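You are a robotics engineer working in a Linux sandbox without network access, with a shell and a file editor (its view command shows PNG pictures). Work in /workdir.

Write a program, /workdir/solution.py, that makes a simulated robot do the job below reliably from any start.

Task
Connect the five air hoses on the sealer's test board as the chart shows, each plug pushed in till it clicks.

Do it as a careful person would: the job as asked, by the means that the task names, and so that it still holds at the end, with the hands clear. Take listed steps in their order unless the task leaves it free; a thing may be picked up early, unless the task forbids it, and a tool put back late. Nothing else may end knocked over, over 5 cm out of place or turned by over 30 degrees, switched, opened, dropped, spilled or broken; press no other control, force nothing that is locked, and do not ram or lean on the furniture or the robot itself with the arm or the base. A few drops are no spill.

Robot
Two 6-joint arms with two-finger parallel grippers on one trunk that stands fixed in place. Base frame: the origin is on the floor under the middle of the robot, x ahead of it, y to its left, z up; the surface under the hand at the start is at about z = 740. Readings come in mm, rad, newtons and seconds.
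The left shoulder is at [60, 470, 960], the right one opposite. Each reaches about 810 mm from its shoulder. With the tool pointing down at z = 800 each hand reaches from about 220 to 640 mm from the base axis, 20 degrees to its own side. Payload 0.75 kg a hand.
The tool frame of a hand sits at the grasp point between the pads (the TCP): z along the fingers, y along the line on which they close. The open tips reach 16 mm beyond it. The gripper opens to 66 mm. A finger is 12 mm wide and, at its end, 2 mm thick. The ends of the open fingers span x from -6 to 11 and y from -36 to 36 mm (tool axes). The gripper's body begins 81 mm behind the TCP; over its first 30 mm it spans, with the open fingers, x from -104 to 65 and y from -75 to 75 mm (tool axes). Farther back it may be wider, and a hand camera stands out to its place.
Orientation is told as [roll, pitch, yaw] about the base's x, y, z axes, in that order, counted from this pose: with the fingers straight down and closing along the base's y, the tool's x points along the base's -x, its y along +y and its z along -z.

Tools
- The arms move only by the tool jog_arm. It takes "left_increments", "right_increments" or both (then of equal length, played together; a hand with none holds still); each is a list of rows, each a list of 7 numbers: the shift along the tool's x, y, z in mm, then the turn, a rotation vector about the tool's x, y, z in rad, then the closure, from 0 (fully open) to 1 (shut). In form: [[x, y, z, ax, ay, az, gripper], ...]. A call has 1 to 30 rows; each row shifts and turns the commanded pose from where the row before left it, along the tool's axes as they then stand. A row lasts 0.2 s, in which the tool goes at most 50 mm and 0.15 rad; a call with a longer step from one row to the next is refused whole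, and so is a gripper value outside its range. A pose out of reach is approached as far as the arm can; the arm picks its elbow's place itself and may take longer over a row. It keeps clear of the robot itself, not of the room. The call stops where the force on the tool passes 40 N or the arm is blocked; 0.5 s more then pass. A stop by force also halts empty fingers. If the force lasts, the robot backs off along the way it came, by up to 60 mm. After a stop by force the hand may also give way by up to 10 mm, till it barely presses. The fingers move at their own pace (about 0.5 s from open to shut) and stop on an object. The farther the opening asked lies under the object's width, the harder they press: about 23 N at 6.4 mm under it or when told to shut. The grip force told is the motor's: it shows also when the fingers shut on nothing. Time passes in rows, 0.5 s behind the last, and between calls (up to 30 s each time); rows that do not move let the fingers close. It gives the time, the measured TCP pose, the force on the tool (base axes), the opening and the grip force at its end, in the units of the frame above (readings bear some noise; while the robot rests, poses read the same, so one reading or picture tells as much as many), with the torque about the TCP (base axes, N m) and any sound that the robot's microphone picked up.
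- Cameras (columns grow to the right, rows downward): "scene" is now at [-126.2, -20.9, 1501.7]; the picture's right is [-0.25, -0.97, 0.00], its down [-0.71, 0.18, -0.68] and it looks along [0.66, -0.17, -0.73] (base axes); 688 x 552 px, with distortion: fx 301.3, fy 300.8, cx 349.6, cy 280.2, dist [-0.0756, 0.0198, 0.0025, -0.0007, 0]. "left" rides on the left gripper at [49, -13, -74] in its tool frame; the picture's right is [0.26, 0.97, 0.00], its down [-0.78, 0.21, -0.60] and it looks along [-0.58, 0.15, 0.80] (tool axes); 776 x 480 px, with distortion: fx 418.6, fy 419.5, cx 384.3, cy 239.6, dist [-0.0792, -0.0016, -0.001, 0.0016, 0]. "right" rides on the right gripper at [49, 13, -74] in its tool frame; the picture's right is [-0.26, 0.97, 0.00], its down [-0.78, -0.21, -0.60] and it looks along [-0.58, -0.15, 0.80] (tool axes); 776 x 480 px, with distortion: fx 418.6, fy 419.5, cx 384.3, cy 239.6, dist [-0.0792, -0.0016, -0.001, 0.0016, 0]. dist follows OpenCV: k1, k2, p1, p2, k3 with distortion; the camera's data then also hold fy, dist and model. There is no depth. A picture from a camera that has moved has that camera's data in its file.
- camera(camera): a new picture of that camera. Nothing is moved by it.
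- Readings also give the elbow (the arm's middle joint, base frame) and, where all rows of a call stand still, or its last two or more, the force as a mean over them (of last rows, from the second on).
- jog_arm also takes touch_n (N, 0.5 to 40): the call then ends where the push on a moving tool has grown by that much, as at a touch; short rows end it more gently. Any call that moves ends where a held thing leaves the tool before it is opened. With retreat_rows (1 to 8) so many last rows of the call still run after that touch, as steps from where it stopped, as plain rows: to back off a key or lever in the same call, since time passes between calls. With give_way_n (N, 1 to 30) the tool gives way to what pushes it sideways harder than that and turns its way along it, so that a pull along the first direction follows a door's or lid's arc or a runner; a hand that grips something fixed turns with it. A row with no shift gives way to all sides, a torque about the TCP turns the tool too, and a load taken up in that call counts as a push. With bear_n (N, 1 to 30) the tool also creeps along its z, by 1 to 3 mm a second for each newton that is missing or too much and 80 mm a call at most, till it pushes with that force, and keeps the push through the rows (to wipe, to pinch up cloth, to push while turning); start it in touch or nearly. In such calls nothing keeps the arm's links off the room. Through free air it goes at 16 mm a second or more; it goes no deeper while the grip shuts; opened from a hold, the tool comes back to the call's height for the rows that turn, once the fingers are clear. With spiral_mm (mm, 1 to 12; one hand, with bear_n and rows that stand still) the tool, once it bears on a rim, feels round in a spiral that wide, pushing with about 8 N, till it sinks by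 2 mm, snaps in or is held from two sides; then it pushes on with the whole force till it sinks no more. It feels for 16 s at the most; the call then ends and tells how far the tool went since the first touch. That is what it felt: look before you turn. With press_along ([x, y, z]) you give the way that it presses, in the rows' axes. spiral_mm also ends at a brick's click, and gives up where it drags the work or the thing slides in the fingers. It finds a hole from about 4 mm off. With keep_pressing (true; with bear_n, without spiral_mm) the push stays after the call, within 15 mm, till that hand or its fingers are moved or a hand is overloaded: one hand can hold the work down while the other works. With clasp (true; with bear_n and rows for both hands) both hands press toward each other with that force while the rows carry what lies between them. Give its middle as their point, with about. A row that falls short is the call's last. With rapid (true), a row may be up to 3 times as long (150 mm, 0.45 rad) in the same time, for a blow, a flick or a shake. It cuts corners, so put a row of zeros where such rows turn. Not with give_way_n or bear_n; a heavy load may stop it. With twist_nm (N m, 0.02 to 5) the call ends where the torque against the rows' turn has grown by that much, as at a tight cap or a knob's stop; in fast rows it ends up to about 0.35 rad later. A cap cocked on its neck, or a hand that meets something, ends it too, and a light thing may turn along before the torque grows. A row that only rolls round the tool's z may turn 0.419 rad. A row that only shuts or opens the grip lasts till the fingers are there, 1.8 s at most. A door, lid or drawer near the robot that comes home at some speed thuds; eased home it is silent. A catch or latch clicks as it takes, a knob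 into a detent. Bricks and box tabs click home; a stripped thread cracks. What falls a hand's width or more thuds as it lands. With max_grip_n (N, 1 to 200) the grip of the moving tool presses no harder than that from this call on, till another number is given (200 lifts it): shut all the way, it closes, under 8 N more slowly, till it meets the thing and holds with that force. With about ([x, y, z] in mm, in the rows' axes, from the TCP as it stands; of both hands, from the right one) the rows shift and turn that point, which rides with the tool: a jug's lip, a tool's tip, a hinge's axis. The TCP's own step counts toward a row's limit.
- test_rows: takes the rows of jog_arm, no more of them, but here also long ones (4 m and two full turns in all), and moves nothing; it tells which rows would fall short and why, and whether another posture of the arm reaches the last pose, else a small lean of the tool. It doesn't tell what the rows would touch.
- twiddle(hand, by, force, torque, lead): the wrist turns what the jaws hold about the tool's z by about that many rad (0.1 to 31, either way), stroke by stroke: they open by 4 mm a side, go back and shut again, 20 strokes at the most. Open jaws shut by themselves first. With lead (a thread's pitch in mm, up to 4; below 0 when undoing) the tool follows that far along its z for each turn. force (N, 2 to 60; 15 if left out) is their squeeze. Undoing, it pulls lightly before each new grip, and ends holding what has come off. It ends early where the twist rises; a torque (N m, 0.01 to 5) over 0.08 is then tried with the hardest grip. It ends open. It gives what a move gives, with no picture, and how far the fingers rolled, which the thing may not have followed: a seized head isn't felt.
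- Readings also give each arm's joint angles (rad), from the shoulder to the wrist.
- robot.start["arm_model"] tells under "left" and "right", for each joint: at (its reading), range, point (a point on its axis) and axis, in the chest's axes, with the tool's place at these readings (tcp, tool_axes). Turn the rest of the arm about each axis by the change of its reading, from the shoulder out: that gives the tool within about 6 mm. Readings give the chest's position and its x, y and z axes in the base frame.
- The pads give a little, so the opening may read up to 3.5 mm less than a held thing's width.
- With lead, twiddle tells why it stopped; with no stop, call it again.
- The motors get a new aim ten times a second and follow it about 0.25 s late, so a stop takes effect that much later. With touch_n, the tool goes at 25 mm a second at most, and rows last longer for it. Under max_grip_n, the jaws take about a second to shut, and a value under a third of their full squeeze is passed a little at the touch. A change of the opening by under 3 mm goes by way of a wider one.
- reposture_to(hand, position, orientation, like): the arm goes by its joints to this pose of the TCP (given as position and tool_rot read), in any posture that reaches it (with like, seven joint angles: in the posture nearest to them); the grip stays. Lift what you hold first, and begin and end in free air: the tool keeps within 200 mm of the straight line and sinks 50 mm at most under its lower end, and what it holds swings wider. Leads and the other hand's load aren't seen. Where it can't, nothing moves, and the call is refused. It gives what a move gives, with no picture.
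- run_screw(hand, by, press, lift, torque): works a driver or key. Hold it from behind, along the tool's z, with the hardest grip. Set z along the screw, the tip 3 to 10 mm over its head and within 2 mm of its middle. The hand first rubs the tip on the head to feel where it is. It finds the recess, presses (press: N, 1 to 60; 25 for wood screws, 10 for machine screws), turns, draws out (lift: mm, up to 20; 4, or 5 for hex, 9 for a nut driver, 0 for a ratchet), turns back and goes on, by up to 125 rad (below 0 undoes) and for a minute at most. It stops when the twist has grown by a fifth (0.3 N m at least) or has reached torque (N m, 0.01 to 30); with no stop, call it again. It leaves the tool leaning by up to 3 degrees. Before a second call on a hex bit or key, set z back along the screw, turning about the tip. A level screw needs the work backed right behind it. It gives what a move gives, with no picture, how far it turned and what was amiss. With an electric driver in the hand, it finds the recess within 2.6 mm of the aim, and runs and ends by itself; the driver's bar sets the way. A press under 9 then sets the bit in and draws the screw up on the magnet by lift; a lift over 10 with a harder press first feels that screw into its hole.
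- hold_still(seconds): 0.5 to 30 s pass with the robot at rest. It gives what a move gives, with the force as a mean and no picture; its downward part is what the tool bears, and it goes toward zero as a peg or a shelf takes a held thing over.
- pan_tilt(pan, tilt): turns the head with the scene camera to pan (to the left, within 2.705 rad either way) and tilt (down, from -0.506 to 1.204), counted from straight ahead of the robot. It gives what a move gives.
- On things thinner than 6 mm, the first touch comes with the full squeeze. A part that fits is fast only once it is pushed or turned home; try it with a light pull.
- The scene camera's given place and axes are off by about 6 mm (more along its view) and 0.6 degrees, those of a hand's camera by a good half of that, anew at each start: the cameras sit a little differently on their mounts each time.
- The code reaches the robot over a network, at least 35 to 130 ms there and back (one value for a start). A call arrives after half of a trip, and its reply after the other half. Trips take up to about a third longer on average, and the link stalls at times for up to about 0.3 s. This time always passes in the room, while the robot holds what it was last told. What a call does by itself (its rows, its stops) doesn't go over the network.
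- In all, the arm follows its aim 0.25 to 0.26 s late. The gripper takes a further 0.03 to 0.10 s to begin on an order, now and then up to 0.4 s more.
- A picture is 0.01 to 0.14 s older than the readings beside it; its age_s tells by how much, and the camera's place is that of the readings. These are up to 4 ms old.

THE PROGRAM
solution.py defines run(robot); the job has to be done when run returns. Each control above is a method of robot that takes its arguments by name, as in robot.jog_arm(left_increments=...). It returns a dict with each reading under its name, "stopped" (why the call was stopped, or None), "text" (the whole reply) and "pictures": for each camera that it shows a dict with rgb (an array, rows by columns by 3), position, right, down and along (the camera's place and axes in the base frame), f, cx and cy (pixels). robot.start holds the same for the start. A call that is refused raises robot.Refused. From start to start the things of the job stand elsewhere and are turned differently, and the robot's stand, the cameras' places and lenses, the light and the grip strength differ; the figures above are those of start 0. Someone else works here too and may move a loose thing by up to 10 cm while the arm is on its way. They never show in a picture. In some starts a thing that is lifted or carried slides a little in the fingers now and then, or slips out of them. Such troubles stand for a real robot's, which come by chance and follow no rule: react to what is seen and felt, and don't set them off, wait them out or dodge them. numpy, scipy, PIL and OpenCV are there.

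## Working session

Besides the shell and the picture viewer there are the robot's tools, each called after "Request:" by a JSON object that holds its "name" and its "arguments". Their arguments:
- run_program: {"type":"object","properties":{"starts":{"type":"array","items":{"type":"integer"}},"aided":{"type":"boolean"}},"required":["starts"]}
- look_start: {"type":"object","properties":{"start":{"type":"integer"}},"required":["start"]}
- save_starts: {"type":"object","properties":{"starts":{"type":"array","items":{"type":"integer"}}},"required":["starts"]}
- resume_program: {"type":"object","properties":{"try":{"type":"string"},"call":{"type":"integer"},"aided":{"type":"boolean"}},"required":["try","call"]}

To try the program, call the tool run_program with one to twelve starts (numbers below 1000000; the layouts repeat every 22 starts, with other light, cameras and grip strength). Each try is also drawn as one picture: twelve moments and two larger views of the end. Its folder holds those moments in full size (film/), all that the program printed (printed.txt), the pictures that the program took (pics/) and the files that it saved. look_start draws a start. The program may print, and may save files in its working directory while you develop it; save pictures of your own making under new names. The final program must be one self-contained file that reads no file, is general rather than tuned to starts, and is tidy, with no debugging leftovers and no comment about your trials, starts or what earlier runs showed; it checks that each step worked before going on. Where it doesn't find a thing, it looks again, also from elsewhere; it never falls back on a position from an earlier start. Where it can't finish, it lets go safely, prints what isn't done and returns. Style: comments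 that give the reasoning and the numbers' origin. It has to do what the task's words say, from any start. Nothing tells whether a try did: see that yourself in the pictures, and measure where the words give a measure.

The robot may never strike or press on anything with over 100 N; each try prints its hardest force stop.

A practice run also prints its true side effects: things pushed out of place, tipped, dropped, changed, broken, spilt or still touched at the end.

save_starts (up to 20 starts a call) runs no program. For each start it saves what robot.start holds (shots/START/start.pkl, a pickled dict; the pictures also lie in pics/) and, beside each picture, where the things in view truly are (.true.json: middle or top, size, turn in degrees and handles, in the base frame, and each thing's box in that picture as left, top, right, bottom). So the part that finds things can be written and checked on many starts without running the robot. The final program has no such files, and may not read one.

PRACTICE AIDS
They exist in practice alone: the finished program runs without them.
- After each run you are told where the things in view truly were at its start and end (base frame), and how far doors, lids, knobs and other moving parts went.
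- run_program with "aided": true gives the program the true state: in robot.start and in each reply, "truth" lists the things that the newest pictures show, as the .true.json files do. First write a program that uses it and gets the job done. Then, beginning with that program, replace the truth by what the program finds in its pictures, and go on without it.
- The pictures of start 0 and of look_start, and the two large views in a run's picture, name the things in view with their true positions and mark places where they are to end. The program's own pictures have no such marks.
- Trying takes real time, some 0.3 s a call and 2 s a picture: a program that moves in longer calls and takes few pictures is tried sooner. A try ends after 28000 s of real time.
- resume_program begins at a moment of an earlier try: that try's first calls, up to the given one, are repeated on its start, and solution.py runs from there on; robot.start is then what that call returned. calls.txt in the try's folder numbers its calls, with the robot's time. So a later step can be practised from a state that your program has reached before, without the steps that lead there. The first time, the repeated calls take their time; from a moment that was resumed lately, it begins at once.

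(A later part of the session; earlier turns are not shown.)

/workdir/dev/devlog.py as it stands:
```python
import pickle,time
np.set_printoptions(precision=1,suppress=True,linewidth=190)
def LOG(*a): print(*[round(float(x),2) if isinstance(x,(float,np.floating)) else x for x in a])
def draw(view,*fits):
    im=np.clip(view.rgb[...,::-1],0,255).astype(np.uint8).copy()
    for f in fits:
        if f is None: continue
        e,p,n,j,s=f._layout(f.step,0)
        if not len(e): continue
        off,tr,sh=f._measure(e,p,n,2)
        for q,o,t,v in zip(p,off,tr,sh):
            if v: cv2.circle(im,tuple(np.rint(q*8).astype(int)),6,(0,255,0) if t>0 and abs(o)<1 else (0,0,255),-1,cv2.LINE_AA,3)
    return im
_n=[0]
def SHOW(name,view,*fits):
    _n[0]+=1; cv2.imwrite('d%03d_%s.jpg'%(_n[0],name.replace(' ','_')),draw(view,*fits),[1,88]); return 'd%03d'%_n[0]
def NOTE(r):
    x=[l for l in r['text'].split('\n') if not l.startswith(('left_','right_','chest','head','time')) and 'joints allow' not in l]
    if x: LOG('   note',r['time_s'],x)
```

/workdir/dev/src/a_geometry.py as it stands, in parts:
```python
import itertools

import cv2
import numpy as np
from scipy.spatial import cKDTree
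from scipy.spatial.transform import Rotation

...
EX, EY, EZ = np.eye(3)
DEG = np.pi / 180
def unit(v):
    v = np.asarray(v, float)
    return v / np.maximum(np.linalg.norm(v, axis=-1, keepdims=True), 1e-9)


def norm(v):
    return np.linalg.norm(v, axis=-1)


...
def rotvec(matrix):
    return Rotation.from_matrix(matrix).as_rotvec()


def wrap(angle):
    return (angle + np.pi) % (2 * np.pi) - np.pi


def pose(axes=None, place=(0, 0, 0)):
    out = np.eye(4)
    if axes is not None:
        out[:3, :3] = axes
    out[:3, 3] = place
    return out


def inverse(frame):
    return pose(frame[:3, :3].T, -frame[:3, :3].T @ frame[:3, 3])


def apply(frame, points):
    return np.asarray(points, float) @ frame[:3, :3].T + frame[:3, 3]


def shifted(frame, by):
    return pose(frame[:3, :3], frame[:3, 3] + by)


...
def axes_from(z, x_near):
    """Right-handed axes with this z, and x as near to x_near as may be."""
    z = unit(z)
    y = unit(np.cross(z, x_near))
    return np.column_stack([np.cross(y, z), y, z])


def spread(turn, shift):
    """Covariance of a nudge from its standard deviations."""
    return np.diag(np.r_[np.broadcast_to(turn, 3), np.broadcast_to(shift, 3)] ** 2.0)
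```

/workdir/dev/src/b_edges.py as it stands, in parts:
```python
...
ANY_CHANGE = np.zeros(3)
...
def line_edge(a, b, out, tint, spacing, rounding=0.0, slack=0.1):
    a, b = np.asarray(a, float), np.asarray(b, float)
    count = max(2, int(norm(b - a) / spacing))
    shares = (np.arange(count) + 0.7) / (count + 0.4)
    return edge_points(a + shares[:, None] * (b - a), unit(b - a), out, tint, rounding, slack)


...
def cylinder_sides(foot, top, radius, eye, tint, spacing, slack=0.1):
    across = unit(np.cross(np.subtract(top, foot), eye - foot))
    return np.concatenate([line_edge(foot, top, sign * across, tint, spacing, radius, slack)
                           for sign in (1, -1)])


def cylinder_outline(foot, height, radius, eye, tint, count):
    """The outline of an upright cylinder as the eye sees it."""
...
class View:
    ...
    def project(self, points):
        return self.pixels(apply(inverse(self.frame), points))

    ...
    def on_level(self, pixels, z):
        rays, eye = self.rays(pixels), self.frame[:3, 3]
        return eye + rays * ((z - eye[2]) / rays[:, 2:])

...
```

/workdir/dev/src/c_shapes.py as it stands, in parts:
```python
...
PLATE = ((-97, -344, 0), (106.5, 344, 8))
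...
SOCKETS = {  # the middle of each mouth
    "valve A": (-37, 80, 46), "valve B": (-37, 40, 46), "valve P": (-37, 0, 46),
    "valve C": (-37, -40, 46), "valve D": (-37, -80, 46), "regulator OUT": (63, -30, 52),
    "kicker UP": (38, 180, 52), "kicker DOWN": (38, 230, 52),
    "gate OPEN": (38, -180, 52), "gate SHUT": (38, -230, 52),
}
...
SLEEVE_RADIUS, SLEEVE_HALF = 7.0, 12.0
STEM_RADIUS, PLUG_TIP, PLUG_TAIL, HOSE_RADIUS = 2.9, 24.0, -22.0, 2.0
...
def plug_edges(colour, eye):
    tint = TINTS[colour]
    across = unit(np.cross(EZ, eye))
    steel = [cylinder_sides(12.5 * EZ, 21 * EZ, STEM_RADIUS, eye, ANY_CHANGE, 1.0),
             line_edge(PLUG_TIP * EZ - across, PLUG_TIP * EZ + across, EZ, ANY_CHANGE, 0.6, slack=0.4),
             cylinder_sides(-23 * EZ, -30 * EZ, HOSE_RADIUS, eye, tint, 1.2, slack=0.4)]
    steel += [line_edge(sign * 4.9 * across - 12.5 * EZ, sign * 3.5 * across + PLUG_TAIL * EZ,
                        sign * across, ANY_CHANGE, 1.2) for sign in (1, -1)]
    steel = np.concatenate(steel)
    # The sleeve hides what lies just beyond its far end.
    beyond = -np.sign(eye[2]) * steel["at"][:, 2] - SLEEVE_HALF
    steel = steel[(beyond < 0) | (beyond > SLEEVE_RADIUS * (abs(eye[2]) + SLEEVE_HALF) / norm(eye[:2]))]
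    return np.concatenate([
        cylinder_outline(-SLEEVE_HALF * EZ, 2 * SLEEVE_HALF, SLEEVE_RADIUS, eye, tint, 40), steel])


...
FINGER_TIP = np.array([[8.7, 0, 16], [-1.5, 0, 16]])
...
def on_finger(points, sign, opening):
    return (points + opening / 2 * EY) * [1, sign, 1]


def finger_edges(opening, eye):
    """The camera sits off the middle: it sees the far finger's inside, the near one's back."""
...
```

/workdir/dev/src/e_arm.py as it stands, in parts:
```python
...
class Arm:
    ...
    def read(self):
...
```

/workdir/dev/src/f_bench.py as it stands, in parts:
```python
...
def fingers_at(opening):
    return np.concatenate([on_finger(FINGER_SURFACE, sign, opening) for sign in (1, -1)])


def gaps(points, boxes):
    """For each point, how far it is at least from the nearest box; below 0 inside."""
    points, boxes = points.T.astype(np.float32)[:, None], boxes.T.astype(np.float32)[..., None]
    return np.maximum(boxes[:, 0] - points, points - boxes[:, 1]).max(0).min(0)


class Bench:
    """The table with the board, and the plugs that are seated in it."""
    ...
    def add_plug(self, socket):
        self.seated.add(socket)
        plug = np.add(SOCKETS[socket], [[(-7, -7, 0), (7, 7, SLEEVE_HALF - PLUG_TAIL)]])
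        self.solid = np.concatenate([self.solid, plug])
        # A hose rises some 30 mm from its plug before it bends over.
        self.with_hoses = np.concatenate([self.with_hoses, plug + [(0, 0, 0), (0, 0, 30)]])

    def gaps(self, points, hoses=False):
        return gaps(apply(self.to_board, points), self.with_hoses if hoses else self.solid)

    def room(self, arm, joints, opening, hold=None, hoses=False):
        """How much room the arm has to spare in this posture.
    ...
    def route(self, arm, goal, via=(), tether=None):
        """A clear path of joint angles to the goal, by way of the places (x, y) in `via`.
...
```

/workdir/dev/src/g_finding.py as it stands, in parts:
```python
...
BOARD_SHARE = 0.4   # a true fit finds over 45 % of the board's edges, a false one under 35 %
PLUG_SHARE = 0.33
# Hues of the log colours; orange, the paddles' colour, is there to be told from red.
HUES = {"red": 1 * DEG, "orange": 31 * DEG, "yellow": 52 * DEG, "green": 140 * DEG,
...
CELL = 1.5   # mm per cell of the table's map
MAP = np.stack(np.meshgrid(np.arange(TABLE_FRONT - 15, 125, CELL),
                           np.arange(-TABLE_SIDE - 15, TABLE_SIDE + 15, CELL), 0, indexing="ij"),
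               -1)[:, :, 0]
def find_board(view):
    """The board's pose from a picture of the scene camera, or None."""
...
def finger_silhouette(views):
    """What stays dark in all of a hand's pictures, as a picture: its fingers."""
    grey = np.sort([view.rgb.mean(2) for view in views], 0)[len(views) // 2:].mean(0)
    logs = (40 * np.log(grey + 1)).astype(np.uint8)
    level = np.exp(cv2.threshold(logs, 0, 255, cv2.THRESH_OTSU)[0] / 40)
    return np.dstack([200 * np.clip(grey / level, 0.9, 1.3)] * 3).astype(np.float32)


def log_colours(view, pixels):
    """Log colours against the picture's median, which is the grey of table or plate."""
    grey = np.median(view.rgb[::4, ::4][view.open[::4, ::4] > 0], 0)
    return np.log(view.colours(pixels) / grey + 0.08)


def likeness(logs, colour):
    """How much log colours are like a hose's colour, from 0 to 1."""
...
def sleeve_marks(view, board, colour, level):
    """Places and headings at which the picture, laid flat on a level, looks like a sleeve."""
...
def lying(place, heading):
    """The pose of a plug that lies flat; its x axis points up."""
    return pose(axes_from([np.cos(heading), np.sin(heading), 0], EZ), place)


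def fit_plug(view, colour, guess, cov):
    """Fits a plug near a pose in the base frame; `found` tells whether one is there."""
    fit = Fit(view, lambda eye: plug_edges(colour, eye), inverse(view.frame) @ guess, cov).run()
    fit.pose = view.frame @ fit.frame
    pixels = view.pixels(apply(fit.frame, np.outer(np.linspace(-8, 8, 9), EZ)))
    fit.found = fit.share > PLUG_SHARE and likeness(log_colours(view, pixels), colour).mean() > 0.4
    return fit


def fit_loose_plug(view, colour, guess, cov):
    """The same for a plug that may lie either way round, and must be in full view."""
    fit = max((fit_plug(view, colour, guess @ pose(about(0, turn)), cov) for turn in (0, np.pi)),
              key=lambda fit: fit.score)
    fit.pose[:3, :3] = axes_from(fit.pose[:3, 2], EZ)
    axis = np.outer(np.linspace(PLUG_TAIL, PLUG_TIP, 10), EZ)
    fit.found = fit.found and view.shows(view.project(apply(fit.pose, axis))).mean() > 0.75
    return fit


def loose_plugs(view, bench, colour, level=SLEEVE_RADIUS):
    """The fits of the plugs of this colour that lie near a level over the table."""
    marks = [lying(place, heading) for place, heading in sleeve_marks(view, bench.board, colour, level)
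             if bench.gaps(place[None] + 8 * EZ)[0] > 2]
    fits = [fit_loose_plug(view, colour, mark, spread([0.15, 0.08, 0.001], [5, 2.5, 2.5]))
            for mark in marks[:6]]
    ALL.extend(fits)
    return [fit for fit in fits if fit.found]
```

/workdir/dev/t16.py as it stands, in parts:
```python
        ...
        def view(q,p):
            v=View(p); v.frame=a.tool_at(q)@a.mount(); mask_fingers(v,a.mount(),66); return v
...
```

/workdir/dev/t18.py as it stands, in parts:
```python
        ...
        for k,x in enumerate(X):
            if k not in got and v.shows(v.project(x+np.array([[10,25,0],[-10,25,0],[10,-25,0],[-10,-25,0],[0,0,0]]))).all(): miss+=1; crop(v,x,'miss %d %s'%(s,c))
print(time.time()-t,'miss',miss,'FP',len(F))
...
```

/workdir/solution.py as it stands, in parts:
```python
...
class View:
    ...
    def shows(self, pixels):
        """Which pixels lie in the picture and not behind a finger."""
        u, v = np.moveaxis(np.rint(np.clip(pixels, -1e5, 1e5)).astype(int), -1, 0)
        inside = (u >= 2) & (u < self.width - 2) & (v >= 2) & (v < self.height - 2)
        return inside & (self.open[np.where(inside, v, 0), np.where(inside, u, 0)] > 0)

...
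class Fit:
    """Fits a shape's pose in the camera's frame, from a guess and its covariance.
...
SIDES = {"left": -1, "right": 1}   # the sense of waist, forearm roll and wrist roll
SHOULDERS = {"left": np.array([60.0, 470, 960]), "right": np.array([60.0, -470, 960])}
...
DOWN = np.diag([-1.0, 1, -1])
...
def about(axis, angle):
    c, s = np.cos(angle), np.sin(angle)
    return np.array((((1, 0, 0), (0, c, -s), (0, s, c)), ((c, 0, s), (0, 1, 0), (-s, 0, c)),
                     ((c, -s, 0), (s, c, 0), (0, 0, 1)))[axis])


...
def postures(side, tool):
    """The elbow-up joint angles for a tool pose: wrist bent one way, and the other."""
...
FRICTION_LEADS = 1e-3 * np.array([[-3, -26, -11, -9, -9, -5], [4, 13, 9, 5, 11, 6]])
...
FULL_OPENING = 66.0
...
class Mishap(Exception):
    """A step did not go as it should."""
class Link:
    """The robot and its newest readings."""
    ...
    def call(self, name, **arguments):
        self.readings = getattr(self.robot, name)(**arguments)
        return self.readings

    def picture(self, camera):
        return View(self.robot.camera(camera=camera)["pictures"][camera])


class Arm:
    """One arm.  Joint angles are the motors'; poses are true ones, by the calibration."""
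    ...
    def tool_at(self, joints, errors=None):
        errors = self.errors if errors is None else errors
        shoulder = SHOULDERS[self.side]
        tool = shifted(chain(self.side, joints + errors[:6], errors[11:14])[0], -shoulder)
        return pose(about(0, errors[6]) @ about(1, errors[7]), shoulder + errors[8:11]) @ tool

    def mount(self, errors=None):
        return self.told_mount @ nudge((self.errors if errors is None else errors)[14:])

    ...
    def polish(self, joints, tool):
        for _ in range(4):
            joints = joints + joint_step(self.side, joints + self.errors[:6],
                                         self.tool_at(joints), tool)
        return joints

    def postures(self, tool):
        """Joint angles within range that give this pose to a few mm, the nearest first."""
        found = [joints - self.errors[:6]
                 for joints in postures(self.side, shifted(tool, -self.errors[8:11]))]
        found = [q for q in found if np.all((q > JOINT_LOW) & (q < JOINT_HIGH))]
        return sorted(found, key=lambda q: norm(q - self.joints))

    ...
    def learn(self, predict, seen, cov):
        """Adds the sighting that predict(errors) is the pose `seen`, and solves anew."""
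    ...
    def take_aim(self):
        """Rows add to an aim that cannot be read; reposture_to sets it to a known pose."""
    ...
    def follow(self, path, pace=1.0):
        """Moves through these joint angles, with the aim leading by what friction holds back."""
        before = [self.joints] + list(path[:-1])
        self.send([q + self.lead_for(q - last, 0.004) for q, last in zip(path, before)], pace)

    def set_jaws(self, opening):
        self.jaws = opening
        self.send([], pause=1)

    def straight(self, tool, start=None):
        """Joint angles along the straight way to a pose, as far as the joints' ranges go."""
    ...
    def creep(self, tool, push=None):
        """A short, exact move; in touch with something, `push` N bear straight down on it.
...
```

View /workdir/tmp/a.png

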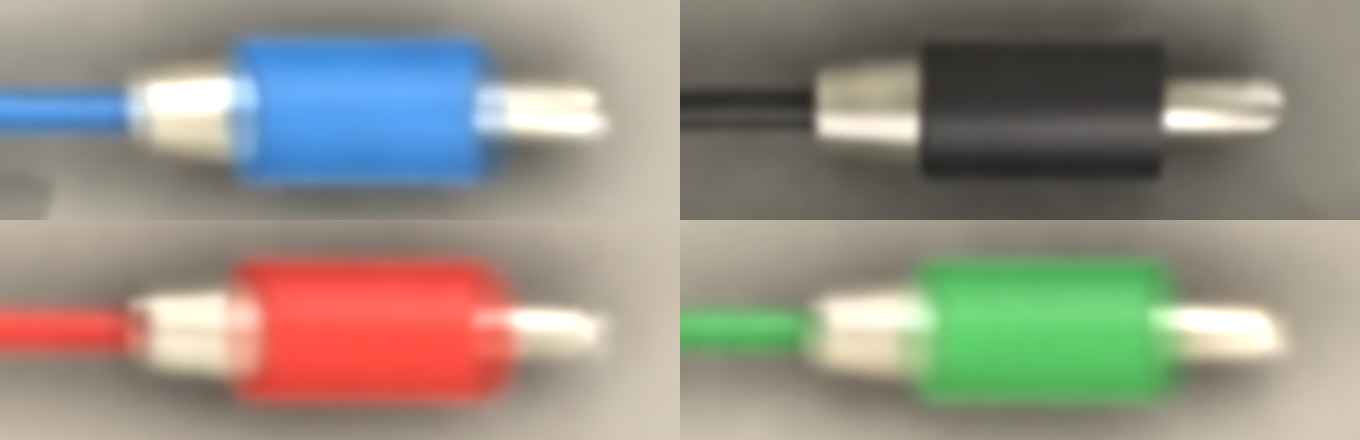

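```bash
cd /workdir/dev && python - <<'E'
s=open('src/c_shapes.py').read()
s=s.replace('''    return np.concatenate([
        cylinder_outline(-SLEEVE_HALF * EZ, 2 * SLEEVE_HALF, SLEEVE_RADIUS, eye, tint, 40), steel])''','''    # Its bevels and the sheen along its sides make the sleeve look a little smaller.
    half, radius = SLEEVE_HALF - 0.25, SLEEVE_RADIUS - (0.3 if colour == "black" else 0.13)
    return np.concatenate([cylinder_outline(-half * EZ, 2 * half, radius, eye, tint, 40), steel])''')
s=s.replace('''             cylinder_sides(-23 * EZ''','''             line_edge(PLUG_TAIL * EZ - 3 * across, PLUG_TAIL * EZ + 3 * across, -EZ, ANY_CHANGE, 1.2,
                       slack=0.4),
             cylinder_sides(-23 * EZ''')
open('src/c_shapes.py','w').write(s)
s=open('src/g_finding.py').read()
i=s.index('def loose_plugs')
s=s[:i]+'''def in_plain_sight(view, bench, place):
    """Whether the camera looks down steeply on a place, with no part of the board between."""
    sight = unit(view.frame[:3, 3] - place)
    return sight[2] > 0.6 and bench.gaps(place + np.outer(np.arange(4, 100, 4), sight)).min() > 2


def loose_plugs(view, bench, colour):
    """The fits of the plugs of this colour that lie on the table or the plate."""
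    fits = []
    for place, heading in sleeve_marks(view, bench.board, colour, SLEEVE_RADIUS):
        if bench.gaps(place[None])[0] < 0:
            place = view.on_level([view.project(place)], place[2] + PLATE[1][2])[0]
        if len(fits) < 6 and in_plain_sight(view, bench, place):
            fits.append(fit_loose_plug(view, colour, lying(place, heading),
                                       spread([0.15, 0.08, 0.001], [3, 2.5, 2.5])))
    ALL.extend(fits)
    return [fit for fit in fits if fit.found]
'''
open('src/g_finding.py','w').write(s)
E
sed -i 's/if k not in got and/if k not in got and in_plain_sight(v,b,x) and/' t18.py; python t18.py
```

```text
178.4657118320465 miss 2 FP 6
black 30 [0.41 0.49 0.6 ] flips 0.0 [ 3.29  0.4  -1.79] [0.67 1.76 1.22]
blue 41 [0.62 0.65 0.67] flips 1.0 [ 3.28  0.11 -1.57] [0.85 1.13 1.11]
red 38 [0.61 0.61 0.72] flips 0.0 [ 3.16 -0.54 -1.46] [0.7  1.08 0.79]
yellow 31 [0.66 0.68 0.71] flips 0.0 [ 2.92  0.47 -1.07] [0.91 1.   0.76]
green 28 [0.6  0.61 0.66] flips 0.0 [ 3.19 -0.47 -1.63] [0.76 0.98 1.16]
```

View /workdir/tmp/a.png

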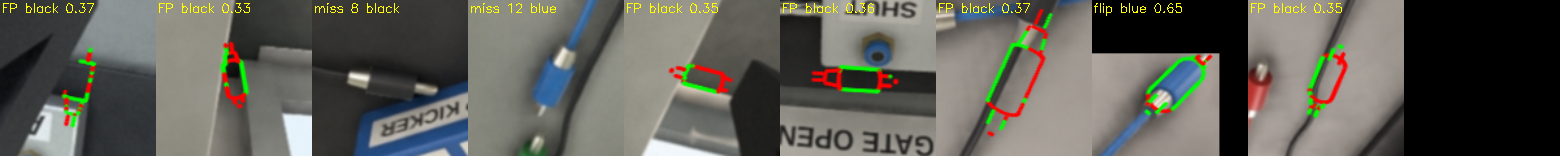

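```bash
cd /workdir/dev && python - <<'E'
s=open('src/g_finding.py').read()
s=s.replace("    ALL.extend(fits)\n","")
s=s.replace("PLUG_SHARE = 0.33\n","")
s=s.replace('''    fit.found = fit.share > PLUG_SHARE and likeness''','''    fit.found = fit.share > 0.25 and likeness''')
s=s.replace('''    fit.found = fit.found and view.shows(view.project(apply(fit.pose, axis))).mean() > 0.75
''','''    fit.found = (fit.found and fit.share > (0.38 if colour == "black" else 0.45)
                 and view.shows(view.project(apply(fit.pose, axis))).mean() > 0.75)
''')
open('src/g_finding.py','w').write(s)
s=open('src/a_geometry.py').read()
s=s.replace("import itertools\n","import itertools\nfrom collections import namedtuple\n").replace("from scipy.spatial import cKDTree\n","")
s=s.replace('''    return Rotation.from_matrix(matrix).as_rotvec()
''','''    twice_sine = (matrix - matrix.T)[[2, 0, 1], [1, 2, 0]]
    return unit(twice_sine) * np.arctan2(norm(twice_sine), np.trace(matrix) - 1)
''')
open('src/a_geometry.py','w').write(s)
E
cat > src/h_planning.py <<'E'


# ---------------------------------------------------------------------------
# Choosing where to look from, how to grasp, and from which side to insert.
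#
# A lying plug is grasped aslant, its tip toward the hand's camera.  The same
# grasp then holds it upright, with the hand sloping down toward the socket and
# the camera low enough to see both the tip and the socket's mouth.
# ---------------------------------------------------------------------------

GRASP_OPENING = 24.0   # 5 mm of play at each side of the sleeve, yet narrow among other hoses
LOOK_OPENING = 40.0    # wide enough to see a plug between the fingers from the hovering hand
TOWARD_CAMERA = unit([0.5, 0, -0.87])   # backing off this way keeps a plug in the picture
HOVER = 70.0
# The angles between fingers and plug, with what each costs.  Up to 75 degrees the
# plug can be inserted; steeper grasps only serve to fetch it out of a tight place.
SLANTS = {57 * DEG: 0.0, 65 * DEG: 0.3, 73 * DEG: 0.9, 90 * DEG: 0.5, 108 * DEG: 1.0}
INSERTING_SLANTS = 42 * DEG, 78 * DEG
LEANS = np.array([0, 10, -10, 20, -20, 28, -28]) * DEG   # about the plug's axis
FULL_BITE, FIRM_BITE, LEAST_BITE = 6.5, 4.5, 0.0   # how far the fingertips pass the plug's axis
MOST_SPIN = 3.6   # rad; spinning the hand farther would wind the hose round the fingers

Grasp = namedtuple("Grasp", "cost arm plug slant lean bite joints")
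Entry = namedtuple("Entry", "cost heading joints")


def facing(heading, pitch):
    """Tool axes: the fingers tipped forward from straight down, toward a heading."""
    return about(2, heading) @ about(1, -pitch) @ DOWN


def backed(tool, distance):
    return tool @ pose(None, distance * TOWARD_CAMERA)


def awkwardness(joints):
    """A nearly straight wrist or elbow makes small moves of the tool inexact."""
    return (5 * max(0, 0.4 - abs(joints[4])) + 4 * max(0, 0.8 - joints[2])
            + 0.05 * (abs(joints[3]) + abs(joints[5])))


def turning_cost(start, goal):
    turn = goal - start
    return np.inf if abs(turn[3] + turn[5]) > MOST_SPIN else 0.15 * np.abs(turn[3:]).sum()


def nearby_posture(arm, tool, joints):
    """The posture for this pose that a short straight move from `joints` gives, or None."""
    reached = arm.straight(tool, joints)[-1]
    return reached if norm(arm.tool_at(reached)[:3, 3] - tool[:3, 3]) < 3 else None


def viewpoint(bench, arm, target, distance, pitch, heading=None):
    """A posture, near the given pitch and heading, from which the camera sees the target."""
    sight = apply(arm.mount(), distance * unit([0, -0.33, 1]))   # just above the fingertips
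    options = []
    for turn, tip in itertools.product(np.arange(-180, 180, 15) * DEG, np.arange(-50, 50, 10) * DEG):
        axes = facing(turn, tip)
        for joints in arm.postures(pose(axes, target - axes @ sight)):
            off_wish = 3 * abs(tip - pitch) + (0.3 * abs(turn) if heading is None
                                               else 2 * abs(wrap(turn - heading)))
            options.append((off_wish + 0.3 * (awkwardness(joints) + norm(joints - arm.joints)), joints))
    return next((joints for _, joints in sorted(options, key=lambda option: option[0])
                 if bench.room(arm, joints, FULL_OPENING, hoses=True) > 30), None)


def planned_hold(slant):
    """The plug's pose in the tool frame, with the fingertips' lower corner at full bite."""
    depth = (FULL_BITE - 5 * abs(np.cos(slant))) / np.sin(slant)
    return pose(about(1, slant), FINGER_TIP.mean(0) - depth * EZ)


def grasp_pose(bench, plug, slant, lean):
    """The tool's pose on a lying plug, and the bite that the ground under it allows."""
    leaning = plug @ pose(about(2, lean))
    tool = leaning @ inverse(planned_hold(slant))
    tips = np.concatenate([on_finger(FINGER_TIP, sign, GRASP_OPENING + 2) for sign in (1, -1)])
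    ground = plug[2, 3] - max(SLEEVE_RADIUS, bench.gaps(plug[None, :3, 3])[0])
    short = max(0, ground - apply(tool, tips)[:, 2].min()) / np.cos(lean)
    return shifted(tool, short * leaning[:3, 0]), FULL_BITE - short


def grasps(bench, arms, plug):
    """The grasps of a lying plug that are within reach."""
    found = []
    for (slant, cost), lean in itertools.product(SLANTS.items(), LEANS):
        tool, bite = grasp_pose(bench, plug, slant, lean)
        found += [Grasp(cost + 6 * abs(lean) + awkwardness(joints), arm, plug, slant, lean, bite, joints)
                  for arm in arms for joints in arm.postures(tool) if bite > LEAST_BITE]
    return found


def hover_posture(bench, grasp):
    """The posture from which this grasp begins, or None if the hand has no room for it."""
    arm, tool = grasp.arm, grasp_pose(bench, grasp.plug, grasp.slant, grasp.lean)[0]
    joints = arm.polish(grasp.joints, tool)
    for distance in (0, 25, HOVER):
        joints = nearby_posture(arm, backed(tool, distance), joints)
        opening = LOOK_OPENING if distance == HOVER else GRASP_OPENING
        if joints is None or bench.room(arm, joints, opening) < 0:
            return None
    return joints


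def over_mouth(mouth, heading, hold, height, before=0.0):
    """The tool's pose with the held plug upright and its tip this high over a mouth."""
    ahead = about(2, heading)[:, 0]
    plug = pose(axes_from(-EZ, -ahead), mouth - before * ahead + (height + PLUG_TIP) * EZ)
    return plug @ inverse(hold)


def entries(bench, arm, hold, socket):
    """The headings with which a plug in this hold can be inserted, and the postures before it."""
    mouth, found = apply(bench.board, SOCKETS[socket]), []
    for heading in np.arange(-90, 91, 10) * DEG:
        home = over_mouth(mouth, heading, hold, -SEAT_DEPTH)
        for joints in arm.postures(home):
            joints = arm.polish(joints, home)
            if bench.room(arm, joints, GRASP_OPENING) < 1:
                continue
            before = nearby_posture(arm, over_mouth(mouth, heading, hold, 24, 25), joints)
            if before is not None and bench.room(arm, before, GRASP_OPENING, hold) > 1:
                cramped = max(0, 12 - bench.room(arm, joints, GRASP_OPENING, hoses=True))
                found.append(Entry(awkwardness(joints) + abs(heading) + 0.1 * cramped, heading, before))
    return found


def best_entry(options, joints):
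    """The cheapest entry that can follow a posture, or None."""
    options = [entry._replace(cost=entry.cost + turning_cost(joints, entry.joints)) for entry in options]
    return min((entry for entry in options if entry.cost < np.inf),
               key=lambda entry: entry.cost, default=None)


class Planner:
    """Plans for one socket."""

    DETOUR = 4.0   # the cost of laying a plug down and grasping it anew

    def __init__(self, bench, arms, socket):
        self.bench, self.arms = bench, arms
        self.mouth = apply(bench.board, SOCKETS[socket])
        self.entries = {(arm, slant): entries(bench, arm, planned_hold(slant), socket)
                        for arm in arms for slant in SLANTS if slant < INSERTING_SLANTS[1]}

    def grasp(self, plug, detours=True):
        """The best grasp of a plug, or None; with `detours` also one that can only move it."""
        options = []
        for grasp in grasps(self.bench, self.arms, plug):
            entry = best_entry(self.entries.get((grasp.arm, grasp.slant), []), grasp.joints)
            if entry and grasp.bite > FIRM_BITE:
                options.append(grasp._replace(cost=grasp.cost + entry.cost))
            elif detours:
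                options.append(grasp._replace(cost=grasp.cost + self.DETOUR + 2))
        return next((grasp for grasp in sorted(options, key=lambda grasp: grasp.cost)
                     if hover_posture(self.bench, grasp) is not None), None)

    def resting_pose(self, arm, other_end, reach, clutter):
        """The tool's pose and the posture over it, to lay the held plug where it is easy to take.

        The plug is to lie on bare table, within `reach` of the hose's other end
        and pointing away from it, so that the hose doesn't spring it round."""
        board, spots = self.bench.board, []
        crowded = cv2.blur(clutter, (int(60 / CELL), int(44 / CELL)))
        for cell in itertools.product(range(int(70 / CELL), int(180 / CELL), 10),
                                      range(int(130 / CELL), len(MAP[0]) - int(130 / CELL), 20)):
            place = apply(board, MAP[cell] + SLEEVE_RADIUS * EZ)
            away = (place - other_end)[:2]
            cost = (6 * crowded[cell] + norm(place - arm.tool[:3, 3]) / 400
                    + norm(place - self.mouth) / 400 + max(0, 180 - norm(away)) / 100)
            spots += [(cost + 0.6 * wrap(heading - np.arctan2(away[1], away[0])) ** 2, place, heading)
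                      for heading in np.array([90, -90, 125, -125]) * DEG if norm(away) < reach]
        hold = pose(about(1, np.clip(slant_of(arm.hold), min(SLANTS), max(SLANTS))), arm.hold[:3, 3])
        best, lowest, tried = None, np.inf, 0
        for cost, place, heading in sorted(spots, key=lambda spot: spot[0]):
            if cost > lowest or tried >= 25:
                break
            tool = shifted(lying(place, heading) @ inverse(hold), 2 * EZ)
            tool[2, 3] += max(0, 1 - self.bench.gaps(apply(tool, fingers_at(GRASP_OPENING))).min())
            for joints in arm.postures(tool):
                cost_here = cost + turning_cost(arm.joints, joints) + 0.3 * awkwardness(joints)
                if cost_here >= lowest or self.bench.room(arm, arm.polish(joints, tool), GRASP_OPENING) < 0:
                    continue
                above = nearby_posture(arm, shifted(tool, 35 * EZ), joints)
                next_grasp = self.grasp(lying(place, heading), detours=False)
                tried += next_grasp is not None
                cost_here += next_grasp.cost if next_grasp else 3 * self.DETOUR
                if above is not None and cost_here < lowest:
                    best, lowest = (tool, above), cost_here
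                break
        return best


def slant_of(hold):
    return np.arctan2(hold[0, 2], hold[2, 2])
E
sed -i 's/^TINTS = /SEAT_DEPTH = PLUG_TIP - SLEEVE_HALF   # a plug is home when its sleeve meets the collar\nTINTS = /' src/c_shapes.py
cat > src/i_job.py <<'E'


# ---------------------------------------------------------------------------
# The job.
# ---------------------------------------------------------------------------

Hose = namedtuple("Hose", "colour sockets length")
# The chart's five lines, with each hose's free length.  The valve end goes in first,
# so that the other end stays on the open table; inner sockets come before outer ones.
CHART = (Hose("black", ("valve P", "regulator OUT"), 252),
         Hose("blue", ("valve A", "kicker UP"), 312),
         Hose("green", ("valve D", "gate OPEN"), 312),
         Hose("red", ("valve B", "kicker DOWN"), 312),
         Hose("yellow", ("valve C", "gate SHUT"), 312))

# Views of the board that calibrate the right arm (the left one's are mirrored):
# y on the board, distance, pitch and heading.  They span the postures of the job.
CALIBRATION_VIEWS = ((-110, 300, -10, 15), (-90, 220, -20, -75), (-60, 200, 10, -30),
                     (-80, 210, 35, 0), (-120, 210, 30, 60), (-80, 200, 0, 90), (-60, 220, -30, 75))
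MOST_PUSH = 20.0   # N; the click takes about 10
ATTEMPTS = 6       # grasps for one socket, before the other hoses get their turn


class Job:
    def __init__(self, robot):
        self.link = Link(robot)
        self.arms = [Arm(self.link, side) for side in SIDES]
        self.arm = None     # the arm that is out over the table; the other one is parked
        self.bench = None
        self.clutter = np.full(MAP.shape[:2], 0.08, np.float32)   # 1 where something lies

    # -- getting about --

    def park(self, arm):
        home = postures(arm.side, pose(DOWN, SHOULDERS[arm.side] + [290, 0, 50]))[0]
        path = self.bench and self.bench.route(arm, home)
        arm.follow(path or list(np.linspace(arm.joints, home, 5)[1:]), 0.8)
        arm.take_aim()

    def travel(self, arm, joints, via=(), tether=None):
        if self.arm not in (arm, None):
            self.park(self.arm)
        self.arm = arm
        path = self.bench.route(arm, joints, via, tether) or self.bench.route(arm, joints)
        if not path:
            raise Mishap("no clear way for the arm")
        arm.follow(path, 1.0 if arm.hold is None else 0.8)
        # A lag far beyond friction's means that the robot has cut the aim short somewhere.
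        lag = arm.aim_joints - arm.joints - FRICTION_LEADS.mean(0)
        LOG('  travel', arm.side, len(path), np.round(joints / DEG), 'lag', np.round(1e3 * lag))
        if not arm.aim_known or np.abs(lag[[0, 1, 2, 4]]).max() > 0.04:
            arm.take_aim()
            arm.follow([joints], 0.5)

    def look(self, arm, colour=None):
        """A picture from the empty hand; it also notes where other hoses lie."""
        view = arm.look()
        places = apply(self.bench.board, MAP + HOSE_RADIUS * EZ)
        pixels = view.project(places)
        logs = log_colours(view, pixels)
        coded = np.clip(128 + 50 * logs, 0, 255).astype(np.uint8)
        odd = norm(coded - cv2.medianBlur(coded, 31).astype(float)) > 50 * 0.4
        if colour:
            odd &= likeness(logs, colour) < 0.5
        seen = view.shows(pixels) & (unit(view.frame[:3, 3] - places)[..., 2] > 0.6)
        self.clutter[seen] = odd[seen]
        return view

    # -- finding the board and calibrating the arms on it --

    def prepare(self):
        for arm in self.arms:
            self.park(arm)
        board = find_board(self.link.picture("scene"))
        for pan in (0.0, -0.3, 0.3):
            if board is None:
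                self.link.call("pan_tilt", pan=pan, tilt=0.85)
                board = find_board(self.link.picture("scene"))
        if board is None:
            raise Mishap("the test board was not found")
        LOG('board', board[:3, 3])
        self.bench = Bench(board)
        for arm in self.arms:
            self.calibrate(arm)

    def sight_board(self, arm, view):
        """Fits the board in a hand's picture and learns from it; gives the fit or None."""
        joints, board = arm.joints, self.bench.board

        def camera(errors):
            return arm.tool_at(joints, errors) @ arm.mount(errors)

        slopes = arm.slopes(camera)
        cov = 1.5 * slopes @ arm.error_cov @ slopes.T + spread(0.4 * DEG, 2)
        fit = Fit(view, board_edges, inverse(view.frame) @ board, cov, np.eye(4)).run()
        LOG('  ', SHOW('board', view, fit), 'board', fit.share, int(fit.support), fit.step[:3] / DEG, fit.step[3:])
        if fit.share < 0.35 or fit.support < 60:
            return None
        arm.learn(camera, board @ inverse(fit.frame), 4 * fit.cov + spread(0.05 * DEG, 0.3))
        view.frame = camera(arm.errors)
        return fit

    def calibrate(self, arm):
        """The readings are off by degrees, so the arm's errors are found by looking at the board."""
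        sense, views = SIDES[arm.side], []
        for y, distance, pitch, heading in 2 * CALIBRATION_VIEWS:
            target = apply(self.bench.board, [-20, sense * y, 40])
            joints = viewpoint(self.bench, arm, target, distance, pitch * DEG, sense * heading * DEG)
            if joints is not None and len(arm.sightings) < len(CALIBRATION_VIEWS):
                self.travel(arm, joints)
                views.append(self.look(arm))
                self.sight_board(arm, views[-1])
        if len(arm.sightings) < 4:
            raise Mishap(f"the {arm.side} camera does not find the board")
        view = views[0]
        view.rgb, view.open[:] = finger_silhouette(views), 1
        fit = Fit(view, lambda eye: finger_edges(FULL_OPENING, eye), inverse(arm.mount()),
                  spread(0.2 * DEG, 1.5), np.eye(4)).run()
        if fit.share > 0.4:
            arm.learn(arm.mount, inverse(fit.frame), 4 * fit.cov + spread(0.1 * DEG, 0.4))
        LOG(SHOW('fingers', view, fit), 'fingers', fit.share, fit.step[3:], arm.errors / np.r_[[DEG] * 8, [1] * 6, [DEG] * 3, 1, 1, 1])

    # -- finding and grasping a plug --

    def search(self, colour, near, planner, shunned):
        """Looks over the table, outward from `near`, till it sees a plug that can be grasped.

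        Plugs at the `shunned` places have resisted before; others are preferred."""
        unseen = apply(self.bench.board, MAP[20::25, 20::25].reshape(-1, 3) + 12 * EZ)
        unseen = unseen[self.bench.gaps(unseen) > 2]
        around = 25 * np.array([EX, -EX, EY, -EY])
        best, patience = None, 4
        while len(unseen) and patience:
            target = unseen[np.argmin(norm(unseen - near))]
            unseen = unseen[norm(unseen - target) > 45]
            # The arm on the target's side looks; within 120 mm of the middle, the one that is out.
            arm = min(self.arms, key=lambda a: SIDES[a.side] * target[1] - 240 * (a is self.arm))
            joints = viewpoint(self.bench, arm, target, 310, -20 * DEG)
            if joints is None:
                continue
            self.travel(arm, joints)
            if arm.jaws != FULL_OPENING:
                arm.set_jaws(FULL_OPENING)
            view = self.look(arm, colour)
            unseen = unseen[[not (view.shows(view.project(place + around)).all()
                                  and in_plain_sight(view, self.bench, place)) for place in unseen]]
            fits = loose_plugs(view, self.bench, colour)
            LOG(' ', SHOW('search', view, *fits), 'search', np.round(target[:2]), [(np.round(f.pose[:3, 3]), np.round(f.pose[:2, 2], 1), round(f.share, 2)) for f in fits])
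            for fit in fits:
                grasp = planner.grasp(fit.pose)
                near = apply(fit.pose, -300 * EZ)   # its other end, should this one not do
                if grasp:
                    doubt = (3 * sum(norm(fit.pose[:3, 3] - place) < 20 for place in shunned)
                             + 40 * max(0, 0.48 - fit.share))
                    cost = grasp.cost + doubt + norm(fit.pose[:3, 3] - planner.mouth) / 150
                    if best is None or cost < best.cost:
                        best = grasp._replace(cost=cost)
                    if not doubt:
                        patience = 1
            patience -= best is not None
        if best is None:
            raise Mishap(f"no {colour} plug found that can be grasped")
        return best

    def confirm(self, arm, colour, plug, leeway):
        """The plug's pose from close by: someone may have moved it meanwhile."""
        view = self.look(arm, colour)
        fit = fit_loose_plug(view, colour, plug, spread([0.15, 0.06, 0.001], [2, leeway, leeway]))
        LOG('  ', SHOW('plug', view, fit), 'plug', fit.share, fit.found, fit.pose[:3, 3], fit.pose[:3, 2] / DEG)
        if not fit.found or fit.pose[:3, 2] @ plug[:3, 2] < 0.8:
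            raise Mishap(f"the {colour} plug does not lie as it was seen")
        return fit.pose

    def pick(self, colour, grasp):
        arm, plug = grasp.arm, grasp.plug
        LOG(' pick', arm.side, colour, plug[:3, 3], 'slant', grasp.slant / DEG, 'lean', grasp.lean / DEG, 'bite', grasp.bite, 'cost', grasp.cost)
        arm.jaws = LOOK_OPENING
        self.travel(arm, hover_posture(self.bench, grasp))
        plug = self.confirm(arm, colour, plug, 6)
        tool = grasp_pose(self.bench, plug, grasp.slant, grasp.lean)[0]
        arm.jaws = GRASP_OPENING
        arm.follow(arm.straight(backed(tool, 28)), 0.5)
        plug = self.confirm(arm, colour, plug, 2.5)
        tool, bite = grasp_pose(self.bench, plug, grasp.slant, grasp.lean)
        for distance in (19, 9):
            arm.creep(backed(tool, distance))
        # A leaning hand stands on one finger; a light push lets it sink as the jaws shut.
        arm.creep(backed(tool, bite - FULL_BITE - 0.5), push=0.3)
        LOG('   down', (inverse(arm.tool) @ plug)[:3, 3], planned_hold(grasp.slant)[:3, 3])
        arm.set_jaws(0)
        LOG('   shut', arm.opening, self.link.readings[arm.side + '_finger_force'])
        arm.hold = planned_hold(grasp.slant)
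        self.check_grip(arm, colour)
        arm.follow(arm.straight(backed(tool, 35)), 0.3)
        self.sight_held_plug(arm, colour, arm.look())

    def check_grip(self, arm, colour):
        if arm.opening < 9:   # the sleeve reads 12.5 to 13, ferrule, stem and hose less than 9
            arm.hold = None
            raise Mishap(f"the {colour} plug is not in the fingers")

    def sight_held_plug(self, arm, colour, view):
        """Measures how the plug sits in the fingers: it may slide and pivot there."""
        self.check_grip(arm, colour)
        for scale in (1, 2.5):
            cov = spread([0.025, 0.09 * scale, 0.001], [1.5 * scale, 0.7, 2.5 * scale])
            fit = fit_plug(view, colour, arm.tool @ arm.hold, cov)
            if fit.found and fit.share > 0.35:
                break
        if fit.found:
            arm.hold = inverse(arm.tool) @ fit.pose
        LOG('  ', SHOW('held', view, fit), 'held', fit.share, fit.found, 'w', arm.opening, arm.hold[:3, 3], slant_of(arm.hold) / DEG)
        if not fit.found:
            raise Mishap(f"the {colour} plug is not seen in the fingers")

    def let_go(self, arm, way):
        arm.set_jaws(GRASP_OPENING)
        arm.hold = None
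        path = arm.straight(arm.tool @ pose(None, way))
        least = min(0, self.bench.room(arm, arm.joints, GRASP_OPENING)) - 1
        arm.follow(list(itertools.takewhile(
            lambda joints: self.bench.room(arm, joints, GRASP_OPENING) > least, path)), 0.4)

    def lay_down(self, arm, planner, other_end, tether):
        """Lays the held plug on the table; gives its place."""
        self.check_grip(arm, "held")
        found = planner.resting_pose(arm, other_end, tether[1] if tether else np.inf, self.clutter)
        if found is None:
            raise Mishap("no place to lay the plug down")
        tool, above = found
        LOG(' lay', (tool @ arm.hold)[:3, 3], (tool @ arm.hold)[:3, 2])
        self.travel(arm, above, tether=tether)
        arm.follow(arm.straight(shifted(tool, 8 * EZ)), 0.4)
        arm.creep(tool, push=0.3)
        self.let_go(arm, HOVER * TOWARD_CAMERA)
        return tool[:3, 3]

    # -- inserting --

    def sight_socket(self, arm, colour, socket):
        """Measures the held plug and the socket in one picture; gives the socket's mouth."""
        view = arm.look()
        fit = self.sight_board(arm, view)
        self.sight_held_plug(arm, colour, view)
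        return apply(view.frame @ fit.frame if fit else self.bench.board, SOCKETS[socket])

    def push_home(self, arm, mouth, heading):
        """Pushes straight down, some 2 N harder at each step; tells whether the plug clicked."""
        def depth():
            return mouth[2] - apply(arm.tool @ arm.hold, PLUG_TIP * EZ)[2]

        push, heard = 0.0, ""
        for _ in range(25):
            push, heard = arm.creep(over_mouth(mouth, heading, arm.hold, -depth() - 2), max(push, 0) + 1)
            LOG('    push', apply(arm.tool @ arm.hold, PLUG_TIP * EZ) - mouth, push, arm.opening, heard)
            # On the collar's rim the tip seems 2 mm deep at the most, as the pads give.
            on_rim = push > 5.5 and depth() < 3.2
            if on_rim or push > MOST_PUSH or depth() > SEAT_DEPTH + 4 or arm.opening < 9 or "snap" in heard:
                break
        reached, tool = depth(), arm.tool
        if reached > SEAT_DEPTH - 2 or "snap" in heard:   # a light pull shows whether it is fast
            arm.creep(shifted(tool, EZ), push=-5)
            LOG('    pull', reached - depth())
        arm.creep(arm.tool, push=0)
        return "snap" in heard and reached - depth() < 2.5

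    def insert(self, arm, colour, socket, heading):
        """Inserts the held plug, beginning before the socket; tells whether it is home."""
        mouth = self.sight_socket(arm, colour, socket)
        arm.creep(over_mouth(mouth, heading, arm.hold, 17))
        # The camera is least sure of distance, so later tries aim nearer and farther.
        for beyond in (0, 0, -2.5, 2.5):
            if not firmly_held(arm):
                break
            arm.creep(over_mouth(mouth, heading, arm.hold, 10))
            aim = self.sight_socket(arm, colour, socket) + beyond * about(2, heading)[:, 0]
            for height in (6.5, 4, 3, 2.5):
                arm.creep(over_mouth(aim, heading, arm.hold, height))
                miss = apply(arm.tool @ arm.hold, PLUG_TIP * EZ) - aim
                LOG('    over', miss)
                if height < 5 and norm(miss[:2]) < 1:
                    break
            if self.push_home(arm, aim, heading):
                return True
            mouth = self.sight_socket(arm, colour, socket)
            depth = mouth[2] - apply(arm.tool @ arm.hold, PLUG_TIP * EZ)[2]
            LOG('   MISS depth', depth)
            if depth > SEAT_DEPTH - 1 or (depth > 4 and self.push_home(arm, mouth, heading)):
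                return True
            for _ in range(8):   # out again, straight and gently
                if apply(arm.tool @ arm.hold, PLUG_TIP * EZ)[2] < mouth[2] + 4:
                    arm.creep(shifted(arm.tool, 4 * EZ), push=-1 - max(depth, 0) / 2)
        return False

    def attach(self, hose, socket, near):
        """Brings a loose plug of the hose into the socket; gives a guess at its other end."""
        planner, shunned = Planner(self.bench, self.arms, socket), []
        fixed = [apply(self.bench.board, SOCKETS[s]) for s in hose.sockets if s in self.bench.seated]
        # The bends over both plugs take up some 50 mm of the hose.
        tether = (fixed[0] + 20 * EZ, hose.length - 50) if fixed else None
        # Coming from the front keeps the hose off the other sockets.
        front = apply(self.bench.board, [PLATE[0][0] - 30, SOCKETS[socket][1], 0])
        for _ in range(ATTEMPTS):
            grasp = self.search(hose.colour, near, planner, shunned)
            arm, near = grasp.arm, grasp.plug[:3, 3]
            other_end = fixed[0] if fixed else apply(grasp.plug, -hose.length * EZ)
            shunned.append(near)
            try:
                self.pick(hose.colour, grasp)
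                entry = best_entry(entries(self.bench, arm, arm.hold, socket), arm.joints)
                if entry and firmly_held(arm):
                    LOG(' carry', socket, entry.heading / DEG, entry.cost)
                    self.travel(arm, entry.joints, [front], tether)
                    if self.insert(arm, hose.colour, socket, entry.heading):
                        self.let_go(arm, -50 * EZ)
                        self.bench.add_plug(socket)
                        SAY('IN', socket, SHOW('in', arm.look()), SHOW('scene', self.link.picture('scene')))
                        return other_end
            except Mishap as mishap:
                print(f"{socket}: {mishap}")
                LOG('MISHAP', mishap)
            try:
                if arm.hold is not None:
                    SAY('lay', socket)
                    near = self.lay_down(arm, planner, other_end, tether)
            except Mishap as mishap:
                print(f"{socket}: {mishap}")
                LOG('MISHAP', mishap)
            if arm.jaws == 0:
                near = arm.tool[:3, 3]
                self.let_go(arm, 40 * TOWARD_CAMERA)
        raise Mishap("too many attempts")

    def connect(self, hose):
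        near = apply(self.bench.board, [-200, 0, 0])
        for socket in hose.sockets:
            if socket not in self.bench.seated:
                LOG('==', hose.colour, socket, self.link.readings['time_s'])
                other_end = self.attach(hose, socket, near)
                mouth = apply(self.bench.board, SOCKETS[socket])
                near = mouth + unit(other_end - mouth) * min(norm(other_end - mouth), hose.length - 40)

    def work(self):
        self.prepare()
        for hose in 2 * CHART:   # a hose that gave trouble gets a second turn
            try:
                self.connect(hose)
            except Mishap as mishap:
                print(f"{hose.colour} hose: {mishap}")
                LOG('MISHAP', mishap)

    def finish(self):
        if self.arm is not None:
            self.park(self.arm)
        SHOW('end', self.link.picture('scene'))


def firmly_held(arm):
    """Whether the sleeve alone is between the pads, well within them and at a usable angle."""
    offset = inverse(arm.hold)[:3] @ np.r_[FINGER_TIP.mean(0), 1]   # the fingertips, from the plug
    bite = 5 * abs(np.cos(slant_of(arm.hold))) - offset[0]
    LOG('   firm', arm.opening, bite, offset[2])
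    return (11.5 < arm.opening < 14 and bite > FIRM_BITE - 2 and abs(offset[2]) < 10
            and INSERTING_SLANTS[0] < slant_of(arm.hold) < INSERTING_SLANTS[1])


def run(robot):
    job = Job(robot)
    try:
        job.work()
    except Mishap as mishap:
        print(mishap)
    job.finish()
    seated = job.bench.seated if job.bench else set()
    missing = [f"{hose.colour} hose to {socket}"
               for hose in CHART for socket in hose.sockets if socket not in seated]
    print("Not done: " + ", ".join(missing) if missing else "All five hoses are connected.")
E
python - <<'E'
s=open('/workdir/dev/devlog.py').read()
s=s.replace('''def LOG(*a): print(*[round(float(x),2) if isinstance(x,(float,np.floating)) else x for x in a])''','''_log=open('log.txt','w',buffering=1)
def LOG(*a): print(*[round(float(x),2) if isinstance(x,(float,np.floating)) else str(x).replace('array','').replace('np.float64','') for x in a],file=_log)
def SAY(*a): LOG(*a); print(a[0],a[1].split()[-1],end='; ')''')
open('/workdir/dev/devlog.py','w').write(s)
E
cat > build.sh <<'E'
#!/bin/sh
cd /workdir; cat dev/src/*.py dev/devlog.py $1 > solution.py; python -m pyflakes solution.py 2>/dev/null || python -m py_compile solution.py
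E
chmod +x build.sh; ./build.sh
```

```text
(no output)
```

Request:
{"name": "run_program", "arguments": {"starts": [0]}}

```text
start 0: the program ran to its end; ended at 1074 s after 640 calls; force stops 1, the hardest at 40 N; side effects: none; picture: runs/012_start0/film.png
truly, at the start (base frame, mm): black air hose middle [381.0, -165.0, 744.0]; black hose plug middle [376.0, -17.0, 747.0], turned 117.0 degrees; black hose plug middle [386.0, -313.0, 747.0], turned 102.0 degrees; blue air hose middle [338.0, 79.0, 743.0]; blue hose plug middle [357.0, 256.0, 747.0], turned 94.0 degrees; blue hose plug middle [319.0, -98.0, 747.0], turned 117.0 degrees; red air hose middle [295.0, -382.0, 743.0]; red hose plug middle [283.0, -204.0, 747.0], turned 112.0 degrees; red hose plug middle [307.0, -560.0, 747.0], turned 114.0 degrees; yellow air hose middle [288.0, 145.0, 743.0]; yellow hose plug middle [316.0, 321.0, 747.0], turned 105.0 degrees; yellow hose plug middle [260.0, -31.0, 747.0], turned 92.0 degrees; green air hose middle [354.0, -409.0, 743.0]; green hose plug middle [339.0, -232.0, 747.0], turned 109.0 degrees; green hose plug middle [368.0, -587.0, 747.0], turned 112.0 degrees; air line chart middle [760.0, -200.0, 873.0], turned -91.0 degrees
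truly, at the end (base frame, mm): black air hose middle [492.0, -221.0, 807.0]; black hose plug middle [495.0, -130.0, 798.0], turned -8.0 degrees; black hose plug middle [425.0, -329.0, 750.0], turned 163.0 degrees; blue air hose middle [547.0, 6.0, 891.0]; blue hose plug middle [570.0, 50.0, 804.0], turned 69.0 degrees; blue hose plug middle [495.0, -50.0, 797.0], turned 167.0 degrees; red air hose middle [515.0, -10.0, 836.0]; red hose plug middle [495.0, -90.0, 797.0], turned 3.0 degrees; red hose plug middle [571.0, 100.0, 803.0], turned 106.0 degrees; yellow air hose middle [519.0, -252.0, 846.0]; yellow hose plug middle [571.0, -360.0, 803.0], turned 15.0 degrees; yellow hose plug middle [495.0, -170.0, 797.0], turned 180.0 degrees; green air hose middle [523.0, -231.0, 838.0]; green hose plug middle [571.0, -310.0, 803.0], turned -16.0 degrees; green hose plug middle [495.0, -210.0, 797.0], turned 178.0 degrees
IN P; regulator OUT: the black plug does not lie as it was seen
regulator OUT: the black plug does not lie as it was seen
regulator OUT: the black plug does not lie as it was seen
regulator OUT: the black plug does not lie as it was seen
regulator OUT: the black plug does not lie as it was seen
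regulator OUT: the black plug does not lie as it was seen
black hose: too many attempts
IN A; IN UP; valve D: the right arm was stopped: stopped in row 1 (right hand): the force on the tool passed its limit at 40 N (the readings are from after the stop); the commanded pose is now the measured one
IN D; IN OPEN; IN B; lay DOWN; lay DOWN; IN DOWN; IN C; IN SHUT; regulator OUT: the black plug does not lie as it was seen
regulator OUT: the black plug does not lie as it was seen
regulator OUT: the black plug does not lie as it was seen
regulator OUT: the black plug does not lie as it was seen
regulator OUT: the black plug does not lie as it was seen
regulator OUT: the black plug does not lie as it was seen
black hose: too many attempts
Not done: black hose to regulator OUT
```

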